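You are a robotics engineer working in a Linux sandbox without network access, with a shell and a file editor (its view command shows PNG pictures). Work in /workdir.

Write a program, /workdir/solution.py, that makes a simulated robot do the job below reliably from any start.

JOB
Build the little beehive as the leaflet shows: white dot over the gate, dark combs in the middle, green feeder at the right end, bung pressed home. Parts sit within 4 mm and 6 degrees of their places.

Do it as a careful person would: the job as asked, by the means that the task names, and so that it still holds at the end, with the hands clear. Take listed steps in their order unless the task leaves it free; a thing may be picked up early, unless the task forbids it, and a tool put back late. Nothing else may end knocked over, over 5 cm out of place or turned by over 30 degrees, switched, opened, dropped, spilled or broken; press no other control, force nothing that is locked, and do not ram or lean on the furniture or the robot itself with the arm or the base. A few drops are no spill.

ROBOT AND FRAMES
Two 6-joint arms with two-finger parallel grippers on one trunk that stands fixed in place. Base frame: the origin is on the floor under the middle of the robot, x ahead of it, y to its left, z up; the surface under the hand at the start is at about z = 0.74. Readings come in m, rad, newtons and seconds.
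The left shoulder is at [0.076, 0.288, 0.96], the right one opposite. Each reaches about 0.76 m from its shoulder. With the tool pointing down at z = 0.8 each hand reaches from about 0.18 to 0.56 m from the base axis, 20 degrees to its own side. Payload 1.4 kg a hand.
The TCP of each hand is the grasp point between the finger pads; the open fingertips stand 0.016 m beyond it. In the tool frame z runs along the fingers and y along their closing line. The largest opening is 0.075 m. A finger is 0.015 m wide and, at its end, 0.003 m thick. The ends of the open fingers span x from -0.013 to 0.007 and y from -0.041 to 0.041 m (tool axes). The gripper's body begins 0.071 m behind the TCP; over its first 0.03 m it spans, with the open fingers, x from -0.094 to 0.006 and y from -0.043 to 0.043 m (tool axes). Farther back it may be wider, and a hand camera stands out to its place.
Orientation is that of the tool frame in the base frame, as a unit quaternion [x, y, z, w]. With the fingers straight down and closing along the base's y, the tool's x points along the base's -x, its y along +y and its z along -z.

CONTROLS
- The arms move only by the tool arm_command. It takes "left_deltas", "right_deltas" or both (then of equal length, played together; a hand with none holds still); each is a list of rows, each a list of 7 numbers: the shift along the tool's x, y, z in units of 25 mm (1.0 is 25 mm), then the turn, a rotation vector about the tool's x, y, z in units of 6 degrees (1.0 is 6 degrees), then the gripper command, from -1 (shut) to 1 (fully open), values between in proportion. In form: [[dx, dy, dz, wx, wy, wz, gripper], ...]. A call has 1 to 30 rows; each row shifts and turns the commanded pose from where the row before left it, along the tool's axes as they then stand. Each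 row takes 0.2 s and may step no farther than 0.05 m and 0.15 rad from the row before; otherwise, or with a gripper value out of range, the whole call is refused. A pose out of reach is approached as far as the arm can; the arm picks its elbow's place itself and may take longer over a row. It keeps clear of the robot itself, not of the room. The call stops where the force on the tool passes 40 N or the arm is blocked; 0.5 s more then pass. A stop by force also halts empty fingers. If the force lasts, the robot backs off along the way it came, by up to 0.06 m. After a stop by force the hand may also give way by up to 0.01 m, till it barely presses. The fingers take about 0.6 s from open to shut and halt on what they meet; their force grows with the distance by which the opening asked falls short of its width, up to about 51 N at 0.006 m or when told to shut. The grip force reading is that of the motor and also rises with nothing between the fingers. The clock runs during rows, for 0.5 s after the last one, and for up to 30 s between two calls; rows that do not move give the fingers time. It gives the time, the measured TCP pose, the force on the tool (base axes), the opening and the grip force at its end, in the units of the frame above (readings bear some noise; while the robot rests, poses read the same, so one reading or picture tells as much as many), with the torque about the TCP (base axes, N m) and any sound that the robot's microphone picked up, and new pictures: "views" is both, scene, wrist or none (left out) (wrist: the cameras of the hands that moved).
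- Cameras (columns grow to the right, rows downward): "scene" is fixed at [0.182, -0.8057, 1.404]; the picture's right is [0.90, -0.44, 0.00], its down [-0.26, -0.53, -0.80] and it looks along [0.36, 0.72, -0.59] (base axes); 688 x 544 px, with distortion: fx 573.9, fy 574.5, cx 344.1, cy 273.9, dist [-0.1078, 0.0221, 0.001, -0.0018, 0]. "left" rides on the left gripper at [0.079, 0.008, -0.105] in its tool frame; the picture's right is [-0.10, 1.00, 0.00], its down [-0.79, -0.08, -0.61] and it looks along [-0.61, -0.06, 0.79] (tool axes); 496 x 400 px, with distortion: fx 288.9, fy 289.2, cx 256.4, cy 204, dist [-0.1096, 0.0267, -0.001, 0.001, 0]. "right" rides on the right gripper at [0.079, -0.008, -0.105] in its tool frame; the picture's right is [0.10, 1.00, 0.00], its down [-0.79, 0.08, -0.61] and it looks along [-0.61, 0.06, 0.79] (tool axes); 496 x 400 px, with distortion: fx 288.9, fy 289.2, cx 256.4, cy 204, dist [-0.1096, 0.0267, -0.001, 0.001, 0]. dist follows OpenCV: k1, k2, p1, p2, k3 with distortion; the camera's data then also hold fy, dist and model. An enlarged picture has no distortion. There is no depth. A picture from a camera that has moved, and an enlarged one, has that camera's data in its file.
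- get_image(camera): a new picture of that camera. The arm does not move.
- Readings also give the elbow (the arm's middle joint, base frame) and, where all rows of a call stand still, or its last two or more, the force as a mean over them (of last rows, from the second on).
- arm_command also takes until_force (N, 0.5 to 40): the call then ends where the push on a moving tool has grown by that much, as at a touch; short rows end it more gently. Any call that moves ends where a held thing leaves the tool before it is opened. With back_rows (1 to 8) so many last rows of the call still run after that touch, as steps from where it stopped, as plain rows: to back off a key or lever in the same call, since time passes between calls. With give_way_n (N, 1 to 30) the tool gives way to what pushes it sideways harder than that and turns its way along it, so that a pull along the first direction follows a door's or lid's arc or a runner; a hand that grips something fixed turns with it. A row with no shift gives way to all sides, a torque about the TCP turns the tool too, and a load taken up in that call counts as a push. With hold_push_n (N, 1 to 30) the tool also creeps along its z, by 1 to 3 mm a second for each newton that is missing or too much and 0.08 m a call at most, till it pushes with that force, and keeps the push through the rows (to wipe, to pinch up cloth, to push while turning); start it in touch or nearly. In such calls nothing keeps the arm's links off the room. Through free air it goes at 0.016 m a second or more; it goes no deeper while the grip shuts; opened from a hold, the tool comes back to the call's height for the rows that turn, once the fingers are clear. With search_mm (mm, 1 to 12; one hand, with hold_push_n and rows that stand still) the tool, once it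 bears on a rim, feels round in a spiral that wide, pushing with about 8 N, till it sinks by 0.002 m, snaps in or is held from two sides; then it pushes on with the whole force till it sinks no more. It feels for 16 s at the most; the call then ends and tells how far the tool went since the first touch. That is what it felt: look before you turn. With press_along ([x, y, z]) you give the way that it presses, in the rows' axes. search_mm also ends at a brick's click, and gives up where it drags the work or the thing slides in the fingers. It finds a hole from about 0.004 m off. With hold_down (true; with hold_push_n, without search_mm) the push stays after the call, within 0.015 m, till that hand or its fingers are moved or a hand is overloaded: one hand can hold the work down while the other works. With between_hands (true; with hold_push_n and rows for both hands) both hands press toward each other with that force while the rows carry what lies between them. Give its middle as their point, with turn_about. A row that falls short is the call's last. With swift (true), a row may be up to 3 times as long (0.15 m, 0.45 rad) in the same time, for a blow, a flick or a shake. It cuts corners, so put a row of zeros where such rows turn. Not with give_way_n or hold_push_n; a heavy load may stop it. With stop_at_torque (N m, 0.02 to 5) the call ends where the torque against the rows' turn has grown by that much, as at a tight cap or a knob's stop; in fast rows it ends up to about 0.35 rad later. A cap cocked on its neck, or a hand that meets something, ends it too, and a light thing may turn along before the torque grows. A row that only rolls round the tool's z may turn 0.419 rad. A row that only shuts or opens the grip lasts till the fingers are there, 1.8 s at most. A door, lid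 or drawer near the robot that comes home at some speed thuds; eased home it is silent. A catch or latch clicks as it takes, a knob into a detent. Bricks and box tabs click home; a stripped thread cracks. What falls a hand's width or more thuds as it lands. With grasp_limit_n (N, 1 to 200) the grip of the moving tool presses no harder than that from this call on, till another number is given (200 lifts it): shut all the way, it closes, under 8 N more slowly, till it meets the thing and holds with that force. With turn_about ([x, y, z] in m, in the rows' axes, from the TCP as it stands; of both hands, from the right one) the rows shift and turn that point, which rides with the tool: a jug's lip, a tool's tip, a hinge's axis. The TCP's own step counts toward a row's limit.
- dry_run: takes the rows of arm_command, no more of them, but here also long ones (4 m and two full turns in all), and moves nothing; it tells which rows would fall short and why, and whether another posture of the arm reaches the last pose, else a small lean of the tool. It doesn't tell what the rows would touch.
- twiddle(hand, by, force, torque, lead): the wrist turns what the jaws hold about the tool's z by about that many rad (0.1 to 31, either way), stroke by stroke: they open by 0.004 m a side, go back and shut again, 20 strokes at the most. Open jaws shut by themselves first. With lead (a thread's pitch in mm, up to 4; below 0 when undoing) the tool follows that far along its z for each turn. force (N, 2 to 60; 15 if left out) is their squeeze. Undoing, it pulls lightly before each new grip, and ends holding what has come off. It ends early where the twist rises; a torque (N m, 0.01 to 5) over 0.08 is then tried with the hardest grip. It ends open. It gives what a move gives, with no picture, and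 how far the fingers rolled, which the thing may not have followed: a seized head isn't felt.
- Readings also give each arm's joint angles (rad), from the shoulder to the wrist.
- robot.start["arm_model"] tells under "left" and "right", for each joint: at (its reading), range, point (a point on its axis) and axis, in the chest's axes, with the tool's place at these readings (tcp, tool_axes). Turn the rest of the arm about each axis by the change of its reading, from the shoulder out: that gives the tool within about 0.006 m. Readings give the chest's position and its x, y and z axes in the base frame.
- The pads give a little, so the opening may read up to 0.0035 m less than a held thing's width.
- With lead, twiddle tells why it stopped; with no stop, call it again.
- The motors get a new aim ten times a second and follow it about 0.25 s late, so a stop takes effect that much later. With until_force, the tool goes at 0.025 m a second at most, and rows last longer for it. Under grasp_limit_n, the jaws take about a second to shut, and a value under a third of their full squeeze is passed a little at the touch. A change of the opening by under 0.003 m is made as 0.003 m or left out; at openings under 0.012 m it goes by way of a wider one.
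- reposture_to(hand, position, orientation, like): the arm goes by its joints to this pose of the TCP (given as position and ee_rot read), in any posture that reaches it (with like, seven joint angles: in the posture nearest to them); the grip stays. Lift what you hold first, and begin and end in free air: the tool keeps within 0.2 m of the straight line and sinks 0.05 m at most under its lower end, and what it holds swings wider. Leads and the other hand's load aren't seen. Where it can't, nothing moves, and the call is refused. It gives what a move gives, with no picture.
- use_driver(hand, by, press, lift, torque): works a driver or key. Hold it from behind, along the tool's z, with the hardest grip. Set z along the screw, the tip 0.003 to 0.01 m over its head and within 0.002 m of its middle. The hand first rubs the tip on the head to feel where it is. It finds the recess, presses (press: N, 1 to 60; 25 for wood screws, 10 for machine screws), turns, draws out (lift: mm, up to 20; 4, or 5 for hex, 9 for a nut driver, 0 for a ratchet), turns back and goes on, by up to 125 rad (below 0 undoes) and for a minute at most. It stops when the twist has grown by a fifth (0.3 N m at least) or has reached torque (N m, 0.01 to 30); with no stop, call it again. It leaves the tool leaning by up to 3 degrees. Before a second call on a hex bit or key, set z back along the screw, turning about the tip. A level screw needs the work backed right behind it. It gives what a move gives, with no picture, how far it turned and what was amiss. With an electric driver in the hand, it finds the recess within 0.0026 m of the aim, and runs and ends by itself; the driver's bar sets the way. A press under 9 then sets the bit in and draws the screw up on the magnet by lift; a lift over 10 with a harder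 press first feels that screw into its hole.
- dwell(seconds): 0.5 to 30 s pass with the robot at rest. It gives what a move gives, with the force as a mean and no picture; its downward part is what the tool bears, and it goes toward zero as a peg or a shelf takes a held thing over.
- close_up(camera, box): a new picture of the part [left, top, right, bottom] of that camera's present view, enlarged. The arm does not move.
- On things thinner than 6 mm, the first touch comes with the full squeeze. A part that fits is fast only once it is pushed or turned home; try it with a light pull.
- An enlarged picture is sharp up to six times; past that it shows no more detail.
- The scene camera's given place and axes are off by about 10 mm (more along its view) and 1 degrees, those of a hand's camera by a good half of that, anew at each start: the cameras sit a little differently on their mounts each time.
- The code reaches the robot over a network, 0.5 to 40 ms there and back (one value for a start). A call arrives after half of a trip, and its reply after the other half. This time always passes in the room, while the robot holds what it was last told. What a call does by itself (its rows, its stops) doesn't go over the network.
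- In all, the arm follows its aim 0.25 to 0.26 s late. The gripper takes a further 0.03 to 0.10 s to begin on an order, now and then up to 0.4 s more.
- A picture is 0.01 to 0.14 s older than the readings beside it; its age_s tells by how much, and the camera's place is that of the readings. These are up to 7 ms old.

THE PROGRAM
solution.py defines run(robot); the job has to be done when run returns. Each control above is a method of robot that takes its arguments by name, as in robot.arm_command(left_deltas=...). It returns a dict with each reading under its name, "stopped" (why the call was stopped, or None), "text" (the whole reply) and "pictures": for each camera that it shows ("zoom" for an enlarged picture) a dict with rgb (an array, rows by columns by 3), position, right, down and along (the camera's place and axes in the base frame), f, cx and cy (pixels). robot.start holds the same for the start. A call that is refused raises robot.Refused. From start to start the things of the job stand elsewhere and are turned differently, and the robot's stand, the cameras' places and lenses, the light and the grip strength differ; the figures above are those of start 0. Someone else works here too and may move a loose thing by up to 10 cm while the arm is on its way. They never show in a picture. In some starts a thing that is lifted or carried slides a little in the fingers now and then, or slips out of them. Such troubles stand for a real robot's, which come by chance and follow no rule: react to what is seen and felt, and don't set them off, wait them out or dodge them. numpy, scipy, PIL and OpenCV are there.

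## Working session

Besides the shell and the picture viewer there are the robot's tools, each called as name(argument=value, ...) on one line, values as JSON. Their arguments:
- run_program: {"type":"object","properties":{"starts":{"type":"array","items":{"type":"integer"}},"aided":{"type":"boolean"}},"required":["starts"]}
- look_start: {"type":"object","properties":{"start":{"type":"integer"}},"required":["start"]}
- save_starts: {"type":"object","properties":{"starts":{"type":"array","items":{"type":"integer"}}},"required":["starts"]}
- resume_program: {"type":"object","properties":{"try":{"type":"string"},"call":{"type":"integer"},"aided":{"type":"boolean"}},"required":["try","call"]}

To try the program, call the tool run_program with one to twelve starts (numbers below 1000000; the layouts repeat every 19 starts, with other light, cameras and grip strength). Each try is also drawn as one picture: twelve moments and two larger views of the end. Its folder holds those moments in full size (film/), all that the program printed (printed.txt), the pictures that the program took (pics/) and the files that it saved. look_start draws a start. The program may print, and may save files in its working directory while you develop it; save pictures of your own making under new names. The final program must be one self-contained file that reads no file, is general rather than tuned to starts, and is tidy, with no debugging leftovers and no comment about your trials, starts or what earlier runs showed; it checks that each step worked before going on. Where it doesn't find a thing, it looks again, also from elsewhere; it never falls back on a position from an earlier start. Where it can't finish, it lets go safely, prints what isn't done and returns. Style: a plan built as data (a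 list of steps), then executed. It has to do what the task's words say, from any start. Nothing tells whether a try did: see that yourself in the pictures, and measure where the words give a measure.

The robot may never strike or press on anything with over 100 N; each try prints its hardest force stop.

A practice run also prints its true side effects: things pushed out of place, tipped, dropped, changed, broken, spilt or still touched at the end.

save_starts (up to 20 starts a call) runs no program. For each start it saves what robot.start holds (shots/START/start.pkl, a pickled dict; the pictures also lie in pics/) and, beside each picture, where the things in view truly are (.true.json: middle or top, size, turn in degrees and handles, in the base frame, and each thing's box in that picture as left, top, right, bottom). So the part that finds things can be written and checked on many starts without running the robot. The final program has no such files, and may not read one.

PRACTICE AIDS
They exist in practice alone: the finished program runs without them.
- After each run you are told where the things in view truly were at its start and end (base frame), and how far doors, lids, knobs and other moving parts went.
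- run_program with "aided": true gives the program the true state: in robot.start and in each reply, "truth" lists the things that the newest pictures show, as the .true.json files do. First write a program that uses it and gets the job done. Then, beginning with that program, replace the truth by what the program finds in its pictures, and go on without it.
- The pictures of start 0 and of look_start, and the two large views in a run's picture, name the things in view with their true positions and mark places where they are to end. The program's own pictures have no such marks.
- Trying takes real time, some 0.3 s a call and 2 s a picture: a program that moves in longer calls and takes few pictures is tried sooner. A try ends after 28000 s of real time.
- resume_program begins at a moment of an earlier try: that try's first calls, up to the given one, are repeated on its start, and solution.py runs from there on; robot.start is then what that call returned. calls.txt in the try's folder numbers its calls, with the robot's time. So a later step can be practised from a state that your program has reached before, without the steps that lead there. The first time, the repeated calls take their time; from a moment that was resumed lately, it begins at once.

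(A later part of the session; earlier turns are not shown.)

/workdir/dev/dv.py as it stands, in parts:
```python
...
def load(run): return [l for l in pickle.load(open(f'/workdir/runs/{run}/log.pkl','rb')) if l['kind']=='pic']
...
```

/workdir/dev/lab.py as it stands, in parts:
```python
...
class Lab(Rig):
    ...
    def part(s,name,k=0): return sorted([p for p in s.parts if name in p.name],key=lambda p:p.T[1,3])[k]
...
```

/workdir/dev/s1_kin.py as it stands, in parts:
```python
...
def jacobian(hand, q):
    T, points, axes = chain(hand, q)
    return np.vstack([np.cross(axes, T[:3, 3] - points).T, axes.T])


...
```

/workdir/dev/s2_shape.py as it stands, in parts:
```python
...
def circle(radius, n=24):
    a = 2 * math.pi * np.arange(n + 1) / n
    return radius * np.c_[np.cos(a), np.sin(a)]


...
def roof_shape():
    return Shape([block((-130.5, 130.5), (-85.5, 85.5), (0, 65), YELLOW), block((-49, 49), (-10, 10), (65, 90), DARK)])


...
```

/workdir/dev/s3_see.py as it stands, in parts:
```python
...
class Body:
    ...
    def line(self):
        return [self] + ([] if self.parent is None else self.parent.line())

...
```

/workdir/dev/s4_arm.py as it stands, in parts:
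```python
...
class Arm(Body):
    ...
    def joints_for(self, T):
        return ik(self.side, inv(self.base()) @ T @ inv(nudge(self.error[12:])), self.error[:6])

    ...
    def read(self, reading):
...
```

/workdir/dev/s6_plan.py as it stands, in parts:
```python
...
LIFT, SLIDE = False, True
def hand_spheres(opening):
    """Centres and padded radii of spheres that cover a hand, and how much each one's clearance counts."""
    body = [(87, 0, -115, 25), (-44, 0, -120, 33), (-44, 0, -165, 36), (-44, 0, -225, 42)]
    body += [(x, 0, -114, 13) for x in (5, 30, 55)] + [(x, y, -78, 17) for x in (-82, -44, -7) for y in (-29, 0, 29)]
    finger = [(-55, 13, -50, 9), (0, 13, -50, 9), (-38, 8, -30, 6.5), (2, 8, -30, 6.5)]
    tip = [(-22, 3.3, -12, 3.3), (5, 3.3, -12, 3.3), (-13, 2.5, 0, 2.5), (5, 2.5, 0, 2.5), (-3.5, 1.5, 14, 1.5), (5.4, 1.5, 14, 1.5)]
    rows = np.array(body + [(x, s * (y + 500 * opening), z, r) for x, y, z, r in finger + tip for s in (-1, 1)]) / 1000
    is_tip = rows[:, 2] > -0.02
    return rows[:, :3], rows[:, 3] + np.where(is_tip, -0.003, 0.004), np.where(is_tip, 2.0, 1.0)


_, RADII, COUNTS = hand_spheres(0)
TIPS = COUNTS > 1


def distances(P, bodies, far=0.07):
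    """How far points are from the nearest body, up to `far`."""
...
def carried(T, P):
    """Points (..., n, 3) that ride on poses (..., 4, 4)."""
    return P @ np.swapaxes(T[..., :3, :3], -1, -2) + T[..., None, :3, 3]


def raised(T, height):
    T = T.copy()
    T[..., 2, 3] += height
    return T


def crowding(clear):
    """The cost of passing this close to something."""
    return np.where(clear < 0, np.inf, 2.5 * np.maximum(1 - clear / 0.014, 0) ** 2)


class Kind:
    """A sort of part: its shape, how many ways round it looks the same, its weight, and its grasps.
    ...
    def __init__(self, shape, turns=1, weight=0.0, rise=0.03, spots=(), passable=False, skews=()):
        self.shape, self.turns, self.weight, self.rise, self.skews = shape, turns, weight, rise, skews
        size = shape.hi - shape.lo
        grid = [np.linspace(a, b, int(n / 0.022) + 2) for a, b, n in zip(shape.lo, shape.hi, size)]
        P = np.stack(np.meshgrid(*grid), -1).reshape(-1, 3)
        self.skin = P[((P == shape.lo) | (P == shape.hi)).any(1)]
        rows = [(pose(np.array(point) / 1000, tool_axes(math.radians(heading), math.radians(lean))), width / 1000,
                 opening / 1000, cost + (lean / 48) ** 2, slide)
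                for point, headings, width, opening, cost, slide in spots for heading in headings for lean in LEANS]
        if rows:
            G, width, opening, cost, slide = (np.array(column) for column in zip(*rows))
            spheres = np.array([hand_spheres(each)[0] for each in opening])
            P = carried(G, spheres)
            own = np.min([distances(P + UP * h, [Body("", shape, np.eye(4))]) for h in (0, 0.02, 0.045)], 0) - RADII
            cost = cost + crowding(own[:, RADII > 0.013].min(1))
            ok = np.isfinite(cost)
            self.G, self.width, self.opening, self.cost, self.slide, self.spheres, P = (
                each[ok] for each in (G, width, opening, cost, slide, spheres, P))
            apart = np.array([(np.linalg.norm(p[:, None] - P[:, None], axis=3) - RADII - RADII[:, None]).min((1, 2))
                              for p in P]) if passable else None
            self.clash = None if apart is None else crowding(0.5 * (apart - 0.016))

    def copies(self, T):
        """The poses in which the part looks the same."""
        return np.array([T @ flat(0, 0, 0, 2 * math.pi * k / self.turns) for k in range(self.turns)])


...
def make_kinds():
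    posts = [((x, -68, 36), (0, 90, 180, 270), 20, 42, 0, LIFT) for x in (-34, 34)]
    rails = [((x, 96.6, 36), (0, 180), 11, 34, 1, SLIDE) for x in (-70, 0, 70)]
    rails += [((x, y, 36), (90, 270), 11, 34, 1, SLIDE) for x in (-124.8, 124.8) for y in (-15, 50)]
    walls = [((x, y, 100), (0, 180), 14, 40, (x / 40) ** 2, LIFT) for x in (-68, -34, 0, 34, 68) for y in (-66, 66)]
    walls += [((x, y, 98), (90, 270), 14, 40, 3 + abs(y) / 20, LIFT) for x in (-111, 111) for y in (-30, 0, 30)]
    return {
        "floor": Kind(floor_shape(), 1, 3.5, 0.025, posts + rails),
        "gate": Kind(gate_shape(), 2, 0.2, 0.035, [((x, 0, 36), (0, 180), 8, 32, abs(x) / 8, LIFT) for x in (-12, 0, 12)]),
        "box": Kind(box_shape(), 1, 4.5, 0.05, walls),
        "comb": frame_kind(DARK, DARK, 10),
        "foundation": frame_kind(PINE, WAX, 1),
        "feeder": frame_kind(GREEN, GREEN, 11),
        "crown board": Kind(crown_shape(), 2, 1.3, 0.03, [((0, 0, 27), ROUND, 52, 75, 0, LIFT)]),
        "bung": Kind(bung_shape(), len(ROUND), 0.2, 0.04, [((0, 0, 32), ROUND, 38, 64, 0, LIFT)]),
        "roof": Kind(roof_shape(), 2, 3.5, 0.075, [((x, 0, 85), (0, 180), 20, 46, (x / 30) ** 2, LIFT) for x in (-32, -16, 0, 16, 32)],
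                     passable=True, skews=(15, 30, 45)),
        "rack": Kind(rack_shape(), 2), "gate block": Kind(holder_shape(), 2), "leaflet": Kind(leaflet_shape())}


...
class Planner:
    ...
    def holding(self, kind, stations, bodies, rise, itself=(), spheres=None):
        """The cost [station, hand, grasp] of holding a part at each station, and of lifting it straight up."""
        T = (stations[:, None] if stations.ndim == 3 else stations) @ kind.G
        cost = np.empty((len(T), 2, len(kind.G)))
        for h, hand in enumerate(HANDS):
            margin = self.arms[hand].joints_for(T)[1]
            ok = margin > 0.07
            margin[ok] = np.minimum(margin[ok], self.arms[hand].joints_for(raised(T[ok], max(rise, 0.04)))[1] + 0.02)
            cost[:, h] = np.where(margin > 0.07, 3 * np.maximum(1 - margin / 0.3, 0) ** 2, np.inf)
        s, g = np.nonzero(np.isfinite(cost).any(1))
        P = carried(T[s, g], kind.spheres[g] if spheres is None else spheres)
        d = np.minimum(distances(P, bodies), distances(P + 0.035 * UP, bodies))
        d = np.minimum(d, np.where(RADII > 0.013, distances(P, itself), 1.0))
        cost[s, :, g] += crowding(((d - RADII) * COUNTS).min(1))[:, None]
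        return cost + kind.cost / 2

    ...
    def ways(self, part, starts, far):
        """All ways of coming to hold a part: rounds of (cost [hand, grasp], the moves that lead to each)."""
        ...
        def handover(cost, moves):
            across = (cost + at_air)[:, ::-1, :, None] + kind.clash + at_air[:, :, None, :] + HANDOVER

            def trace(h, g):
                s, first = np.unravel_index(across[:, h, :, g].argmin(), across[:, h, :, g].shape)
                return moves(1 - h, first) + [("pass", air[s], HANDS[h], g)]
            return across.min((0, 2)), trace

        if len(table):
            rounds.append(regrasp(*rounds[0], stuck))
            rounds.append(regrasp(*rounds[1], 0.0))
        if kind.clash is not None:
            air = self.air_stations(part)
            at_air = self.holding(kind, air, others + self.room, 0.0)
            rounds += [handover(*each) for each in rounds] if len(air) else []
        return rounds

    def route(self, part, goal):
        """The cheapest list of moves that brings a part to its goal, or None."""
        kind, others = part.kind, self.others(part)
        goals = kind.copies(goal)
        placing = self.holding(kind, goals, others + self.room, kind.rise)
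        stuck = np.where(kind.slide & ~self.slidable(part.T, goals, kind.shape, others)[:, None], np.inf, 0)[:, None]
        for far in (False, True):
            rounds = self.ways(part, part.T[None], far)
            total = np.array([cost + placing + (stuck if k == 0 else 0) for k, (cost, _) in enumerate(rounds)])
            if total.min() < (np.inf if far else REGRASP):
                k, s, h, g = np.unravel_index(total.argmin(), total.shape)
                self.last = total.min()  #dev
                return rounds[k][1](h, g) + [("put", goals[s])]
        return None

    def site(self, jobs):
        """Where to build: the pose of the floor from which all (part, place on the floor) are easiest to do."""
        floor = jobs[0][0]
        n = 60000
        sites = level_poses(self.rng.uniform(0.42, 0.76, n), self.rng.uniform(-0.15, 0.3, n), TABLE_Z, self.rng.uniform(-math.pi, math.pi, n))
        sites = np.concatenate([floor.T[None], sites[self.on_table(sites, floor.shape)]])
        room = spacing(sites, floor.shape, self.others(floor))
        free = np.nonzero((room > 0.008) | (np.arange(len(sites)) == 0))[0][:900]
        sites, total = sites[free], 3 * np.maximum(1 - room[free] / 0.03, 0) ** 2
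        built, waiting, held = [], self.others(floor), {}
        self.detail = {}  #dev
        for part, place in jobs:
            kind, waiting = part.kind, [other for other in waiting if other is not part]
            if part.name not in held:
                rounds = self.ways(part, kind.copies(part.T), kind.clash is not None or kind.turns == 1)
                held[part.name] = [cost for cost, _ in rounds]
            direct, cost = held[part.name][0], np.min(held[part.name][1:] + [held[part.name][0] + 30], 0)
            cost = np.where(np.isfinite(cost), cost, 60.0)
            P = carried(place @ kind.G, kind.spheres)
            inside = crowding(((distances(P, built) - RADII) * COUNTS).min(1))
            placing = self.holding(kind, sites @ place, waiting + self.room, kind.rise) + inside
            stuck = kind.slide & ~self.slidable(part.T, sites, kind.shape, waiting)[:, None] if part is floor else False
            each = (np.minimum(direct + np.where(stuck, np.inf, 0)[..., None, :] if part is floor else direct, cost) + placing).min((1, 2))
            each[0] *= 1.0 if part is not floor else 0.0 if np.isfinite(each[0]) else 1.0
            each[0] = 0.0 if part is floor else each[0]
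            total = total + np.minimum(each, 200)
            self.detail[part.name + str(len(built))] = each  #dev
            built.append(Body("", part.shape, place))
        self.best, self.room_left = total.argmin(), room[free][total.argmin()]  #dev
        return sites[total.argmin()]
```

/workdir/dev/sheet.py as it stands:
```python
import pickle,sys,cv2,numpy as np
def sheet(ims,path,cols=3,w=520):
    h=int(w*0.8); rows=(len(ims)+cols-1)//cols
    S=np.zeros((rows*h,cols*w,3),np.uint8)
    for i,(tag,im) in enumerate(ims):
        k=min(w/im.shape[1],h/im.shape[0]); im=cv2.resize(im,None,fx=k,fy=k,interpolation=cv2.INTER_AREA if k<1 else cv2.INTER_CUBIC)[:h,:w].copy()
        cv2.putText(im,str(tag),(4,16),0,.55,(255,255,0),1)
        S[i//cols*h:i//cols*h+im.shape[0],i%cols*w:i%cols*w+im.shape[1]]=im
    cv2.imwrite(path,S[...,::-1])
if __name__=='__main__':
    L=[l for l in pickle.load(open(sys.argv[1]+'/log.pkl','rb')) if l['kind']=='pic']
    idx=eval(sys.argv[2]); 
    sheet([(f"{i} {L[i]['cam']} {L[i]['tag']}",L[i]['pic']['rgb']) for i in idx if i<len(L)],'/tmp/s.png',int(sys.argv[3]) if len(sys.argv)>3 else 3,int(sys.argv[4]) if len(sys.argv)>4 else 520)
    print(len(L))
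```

View /tmp/s.png

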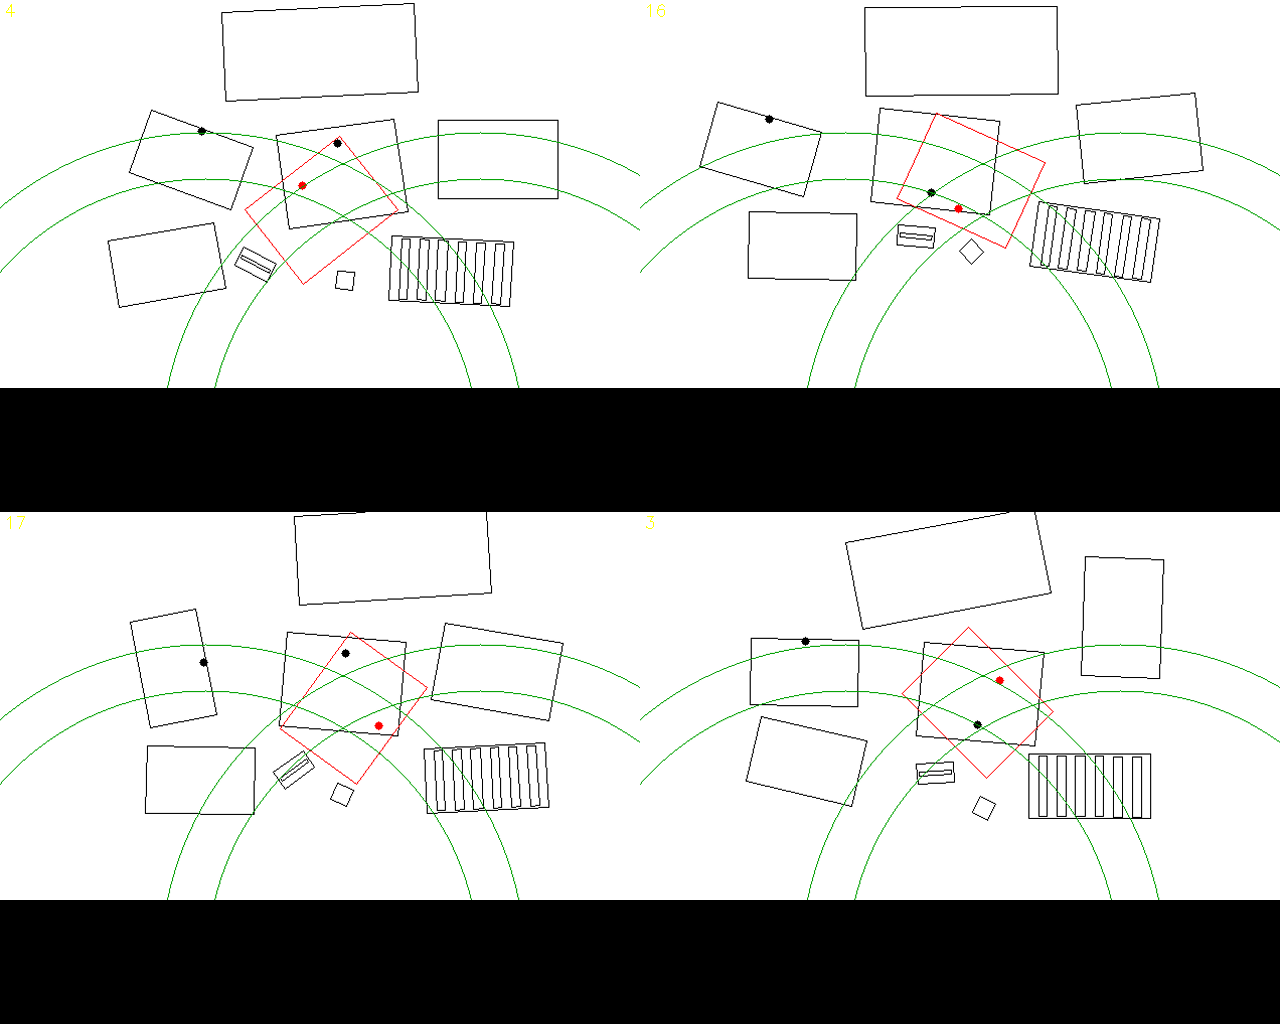

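```bash
cd /workdir/dev; python3 - <<'E'
s=open('s6_plan.py').read()
s=s.replace('''    body = [(87, 0, -115, 25), (-44, 0, -120, 33), (-44, 0, -165, 36), (-44, 0, -225, 42)]
    body += [(x, 0, -114, 13) for x in (5, 30, 55)] + [(x, y, -78, 17) for x in (-82, -44, -7) for y in (-29, 0, 29)]
''','''    body = [(-44, 0, -120, 33), (-44, 0, -165, 36), (-44, 0, -225, 42), (10, 0, -114, 10), (35, 0, -114, 10), (60, 0, -114, 11)]
    body += [(x, y, z, 8) for x, z in ((85.5, -106.5), (88.5, -123.5), (78.5, -116.5), (95.5, -113.5)) for y in (-12, 12)]
    body += [(x, y, -78, 17) for x in (-82, -44, -7) for y in (-29, 0, 29)]
''')
s=s.replace('''    is_tip = rows[:, 2] > -0.02
    return rows[:, :3], rows[:, 3] + np.where(is_tip, -0.003, 0.004), np.where(is_tip, 2.0, 1.0)


_, RADII, COUNTS = hand_spheres(0)
TIPS = COUNTS > 1
''','''    return rows[:, :3], rows[:, 3]


CENTRES, RADII = hand_spheres(0)
FINGERS = CENTRES[:, 2] > -0.06
RADII, COUNTS = RADII + np.where(FINGERS, -0.003, 0.002), np.where(FINGERS, 2.0, 1.0)
''')
s=s.replace('"""Centres and padded radii of spheres that cover a hand, and how much each one\'s clearance counts."""','"""Centres and radii of spheres that cover a hand."""')
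s=s.replace("own[:, RADII > 0.013]","own[:, ~FINGERS]")
s=s.replace("d = np.minimum(d, np.where(RADII > 0.013, distances(P, itself), 1.0))","d = np.minimum(d, distances(P, itself) + np.where(FINGERS, -0.002, 0.008))")
s=s.replace('''            margin[ok] = np.minimum(margin[ok], self.arms[hand].joints_for(raised(T[ok], max(rise, 0.04)))[1] + 0.02)
''','''            margin[ok] = np.minimum(margin[ok], self.arms[hand].joints_for(above[ok])[1] + 0.02)
''').replace('''        cost = np.empty((len(T), 2, len(kind.G)))
''','''        cost, above = np.empty((len(T), 2, len(kind.G))), raised(T, np.where(kind.slide, 0.03, max(rise, 0.04)))
''')
s=s.replace('''        "roof": Kind(roof_shape(), 2, 3.5, 0.075, [((x, 0, 85), (0, 180), 20, 46, (x / 30) ** 2, LIFT) for x in (-32, -16, 0, 16, 32)],
                     passable=True, skews=(15, 30, 45)),''','''        "roof": Kind(roof_shape(), 2, 3.5, 0.075, handle, passable=True, skews=(15, 28, 40, 50)),''')
s=s.replace('''    return {
        "floor"''','''    handle = [((x, 0, 85), (0, 180), 20, 46, (x / 30) ** 2, LIFT) for x in (-32, -16, 0, 16, 32)]
    handle += [((x, 0, 93), (0, 180), 20, 46, 0, SLIDE) for x in (-24, 0, 24)]
    return {
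        "floor"''')
s=s.replace('''            P = carried(place @ kind.G, kind.spheres)
            inside = crowding(((distances(P, built) - RADII) * COUNTS).min(1))
            placing = self.holding(kind, sites @ place, waiting + self.room, kind.rise) + inside
''','''            inside = crowding((distances(carried(place @ kind.G, kind.spheres), built) - RADII)[:, ~FINGERS].min(1))
            placing = self.holding(kind, sites @ place, waiting + self.room, kind.rise) + inside
            placing += np.where(kind.slide & (part is not floor), np.inf, 0)
''')
s=s.replace('''        placing = self.holding(kind, goals, others + self.room, kind.rise)
''','''        placing = self.holding(kind, goals, others + self.room, kind.rise, spheres=hand_spheres(kind.width.max())[0])
        placing += np.where(kind.slide & (goal[2, 3] > TABLE_Z + 0.005), np.inf, 0)
''')
s=s.replace("across = (cost + at_air)[:, ::-1","across = (cost + at_air)[:, ::-1").replace("at_air = self.holding(kind, air, others + self.room, 0.0)","at_air = self.holding(kind, air, others + self.room, 0.0) + np.where(kind.slide, np.inf, 0)")
s=s.replace("rounds = self.ways(part, kind.copies(part.T), kind.clash is not None or kind.turns == 1)","rounds = self.ways(part, kind.copies(part.T), part.name != 'bung')")
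s=s.replace("[0][:900]","[0][:2500]").replace("n = 60000","n = 200000")
open('s6_plan.py','w').write(s)
E
export OMP_NUM_THREADS=1 OPENBLAS_NUM_THREADS=1; (python3 t19.py "range(0,19,2)" > /tmp/a.txt 2>&1 & python3 t19.py "range(1,19,2)" > /tmp/b.txt 2>&1; wait); cat /tmp/a.txt /tmp/b.txt
```

```text
kinds 1.2762386798858643 {'floor': 124, 'gate': 42, 'box': 180, 'comb': 70, 'foundation': 70, 'feeder': 70, 'crown board': 108, 'bung': 126, 'roof': 88}
0 (61,1,-86)->(56,-4,-105) room 10 | fl:l25>0 ga:r12>0 bo:l62>3 co:r45>1 co:r45>1 fo:l62>2 fo:r54>2 fo:r35>1 fe:r35>1 cr:l45>1 bu:r35>1 ro:r54~15>6 27+0s
2 (62,6,-80)->(54,1,-95) room 15 | fl:l25>0 ga:l12>0 bo:l54>4 co:r45>1 co:r45>1 fo:l54>1 fo:r54>2 fo:r35>1 fe:r35>1 cr:l35>1 bu:l35>1 ro:r62~-15>8 25+0s
4 (67,0,98)->(63,3,42) room 11 | fl:r45s>3 ga:r54>1 bo:l62>2 co:l62>2 co:r45=l54>10 fo:l54>1 fo:r45=l54>10 fo:r45=l54>10 fe:l70>3 cr:l45>1 bu:l45>1 ro:r54~50>10 22+2s
6 (62,4,-83)->(58,3,-96) room 12 | fl:l25>0 ga:l25>0 bo:l45>2 co:l62>2 co:r54>2 fo:l54>1 fo:r45=l54>10 fo:r45>1 fe:r45>1 cr:l45>1 bu:l45>1 ro:r70~-28>9 22+1s
8 (66,5,-88)->(62,-1,-42) room 9 | fl:l45>2 ga:l45>1 bo:l54>2 co:r54>1 co:r54>2 fo:r45>1 fo:r54>1 fo:r70>2 fe:r70>3 cr:l54>3 bu:l54>1 ro:r62=l54>12 14+1s
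10 (56,18,-94)->(51,19,-115) room 21 | fl:l12>0 ga:l12>0 bo:l25>1 co:l25>0 co:l62>3 fo:l25>0 fo:l45>1 fo:l54>1 fe:l35>1 cr:l25>0 bu:l45>1 ro:r62>2 26+0s
12 (66,0,87)->(61,8,117) room 17 | fl:l25s>1 ga:l54>2 bo:l45>2 co:r54>1 co:r54>1 fo:r54>1 fo:r54>1 fo:r54>1 fe:r62>2 cr:l35>1 bu:l35>1 ro:r70=l45>12 15+1s
14 (55,5,-86)->(53,1,159) room 10 | fl:l12>0 ga:l25>0 bo:l25>1 co:r45>1 co:r35>1 fo:r54>2 fo:r45>1 fo:r35>1 fe:r25>0 cr:l35>1 bu:r35>1 ro:r54~-15>6 28+0s
16 (70,10,-96)->(65,2,-115) room 9 | fl:l35>1 ga:l12>r45>10 bo:l70>l54>19 co:l70>2 co:r45=l54>10 fo:l62>2 fo:r45=l54>10 fo:r70>2 fe:r62>2 cr:l54>2 bu:l54>2 ro:r70~50>12 13+2s
18 (65,-1,167)->(62,-8,139) room 11 | fl:l45>1 ga:l54>1 bo:l54>2 co:r45>1 co:r45>1 fo:r54>2 fo:r54>1 fo:r35>1 fe:r35>1 cr:l54>4 bu:r45>1 ro:r70~15>10 18+1s
kinds 1.2917900085449219 {'floor': 124, 'gate': 42, 'box': 180, 'comb': 70, 'foundation': 70, 'feeder': 70, 'crown board': 108, 'bung': 126, 'roof': 88}
1 (57,-2,9)->(49,-3,86) room 9 | fl:r25>1 ga:r35>1 bo:l12>0 co:r25>0 co:r25>0 fo:r25>0 fo:r25>0 fo:r35>1 fe:r45>1 cr:l25>0 bu:r45>1 ro:r45>1 33+0s
3 (65,1,-95)->(63,1,49) room 27 | fl:r45>r45>11 ga:l12>r54>11 bo:l45>4 co:l62>2 co:r45=l54>10 fo:l54>1 fo:r45=l54>10 fo:r45=l54>10 fe:l70>3 cr:l45>1 bu:l45>1 ro:r70>3 20+3s
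5 (62,5,-88)->(58,-0,-104) room 13 | fl:l25>0 ga:l35>1 bo:l35>4 co:l54>1 co:r54>2 fo:l45>1 fo:r70>4 fo:r45>1 fe:r45>1 cr:l45>1 bu:l45>1 ro:r62>3 29+0s
7 (58,21,-84)->(57,19,-127) room 31 | fl:l12>0 ga:l12>0 bo:l62>2 co:l35>1 co:r45=l54>10 fo:l45>1 fo:l54>1 fo:l70>2 fe:l45>1 cr:l25>0 bu:l25>1 ro:l70~15>7 24+0s
9 (54,10,-85)->(55,15,-116) room 23 | fl:l12>0 ga:l12>0 bo:l35>1 co:l45>1 co:r35=l70>10 fo:l35>1 fo:r35=l62>10 fo:r35=l70>10 fe:l62>2 cr:l25>0 bu:l25>1 ro:r62>2 28+1s
11 (55,2,-89)->(52,0,-89) room 16 | fl:l12>0 ga:l12>0 bo:l25>0 co:r45>1 co:r35>1 fo:r54>2 fo:r45>1 fo:r35>1 fe:r35>1 cr:l35>1 bu:r35>1 ro:r62~15>7 25+0s
13 (60,-1,-16)->(55,-5,-98) room 18 | fl:l35>1 ga:r12>0 bo:l62>5 co:r45>1 co:r35>1 fo:r54>1 fo:r45>1 fo:r35>1 fe:r25>0 cr:l45>1 bu:r35>1 ro:r70~-15>7 25+0s
15 (60,6,167)->(54,4,160) room 11 | fl:l25>0 ga:l25>0 bo:l45>4 co:r45>1 co:r45>1 fo:r62>2 fo:r54>1 fo:r35>1 fe:r35>1 cr:l35>1 bu:l45>1 ro:r70~-28>9 25+0s
17 (67,0,85)->(61,-3,-58) room 8 | fl:r35s>l54s>13 ga:l45>1 bo:l45>2 co:r45>1 co:r54>1 fo:r45>1 fo:r45>1 fo:r54>1 fe:r54>2 cr:l54>3 bu:r45>1 ro:r70~-28=l62>19 16+1s
```

```bash
cd /workdir/dev; cat > t21.py <<'E'
from dv import *
L=[l for l in pickle.load(open('/workdir/runs/009_start9/log.pkl','rb')) if l['kind']=='move']
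im=np.full((600,1200,3),255,np.uint8)
for h,col in (('left',(255,0,0)),('right',(0,0,255))):
    X=[];Y=[]
    for l in L:
        if l['r']['stopped']: print(l['r']['stopped'],l['r']['time_s']); break
        r=l['r']; q=l['q'][h]; w=np.r_[r.get(h+'_mean force',r[h+'_wrist_force']),r[h+'_torque']]
        X.append(l['aim'][h]-q); Y.append(-jacobian(h,q).T@w)
    X=np.array(X);Y=np.array(Y)
    for j in range(6):
        k=np.polyfit(X[:,j],Y[:,j],1); print(h,j,k,np.std(Y[:,j]-np.polyval(k,X[:,j])))
        for x,y in zip(X[:,j],Y[:,j]): cv2.circle(im,(int(j%3*400+200+x*1800),int(j//3*300+150-y*(30 if j<3 else 90))),2,col,-1)
        cv2.line(im,(j%3*400,j//3*300+150),(j%3*400+390,j//3*300+150),(0,0,0)); cv2.line(im,(j%3*400+200,j//3*300),(j%3*400+200,j//3*300+290),(0,0,0))
cv2.imwrite('/tmp/s.png',im[...,::-1])
print([k for k in L[-1]['r']])
E
python3 t21.py
```

```text
stopped in row 1 (right hand): the force on the tool passed its limit at 40 N (the readings are from after the stop); the commanded pose is now the measured one 159.3
left 0 [41.11 -0.21] 0.333708852991569
left 1 [39.05 -0.05] 1.0212962516773074
left 2 [27.07  0.11] 0.9399032249629696
left 3 [ 3.23 -0.04] 0.6815299650689268
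left 4 [7.43 0.05] 0.19944385141543672
left 5 [ 5.96 -0.04] 0.09984540062832827
stopped in row 1 (right hand): the force on the tool passed its limit at 40 N (the readings are from after the stop); the commanded pose is now the measured one 159.3
right 0 [59.08  0.04] 0.14946478731908566
right 1 [66.38  0.53] 0.33718181671861364
right 2 [72.65  0.16] 0.24628942672300647
right 3 [6.17 0.38] 0.22897046167397786
right 4 [11.92  0.08] 0.12462673147236791
right 5 [9.62 0.01] 0.03204548817066218
['stopped', 'time_s', 'left_position', 'left_ee_rot', 'left_wrist_force', 'left_torque', 'left_finger_gap', 'left_gripper_force', 'left_joint angles', 'left_elbow', 'right_position', 'right_ee_rot', 'right_wrist_force', 'right_torque', 'right_finger_gap', 'right_gripper_force', 'right_joint angles', 'right_elbow', "right joints allow a turn about the tool's z of", 'chest position', 'chest axes', 'stops so far', 'truth']
```

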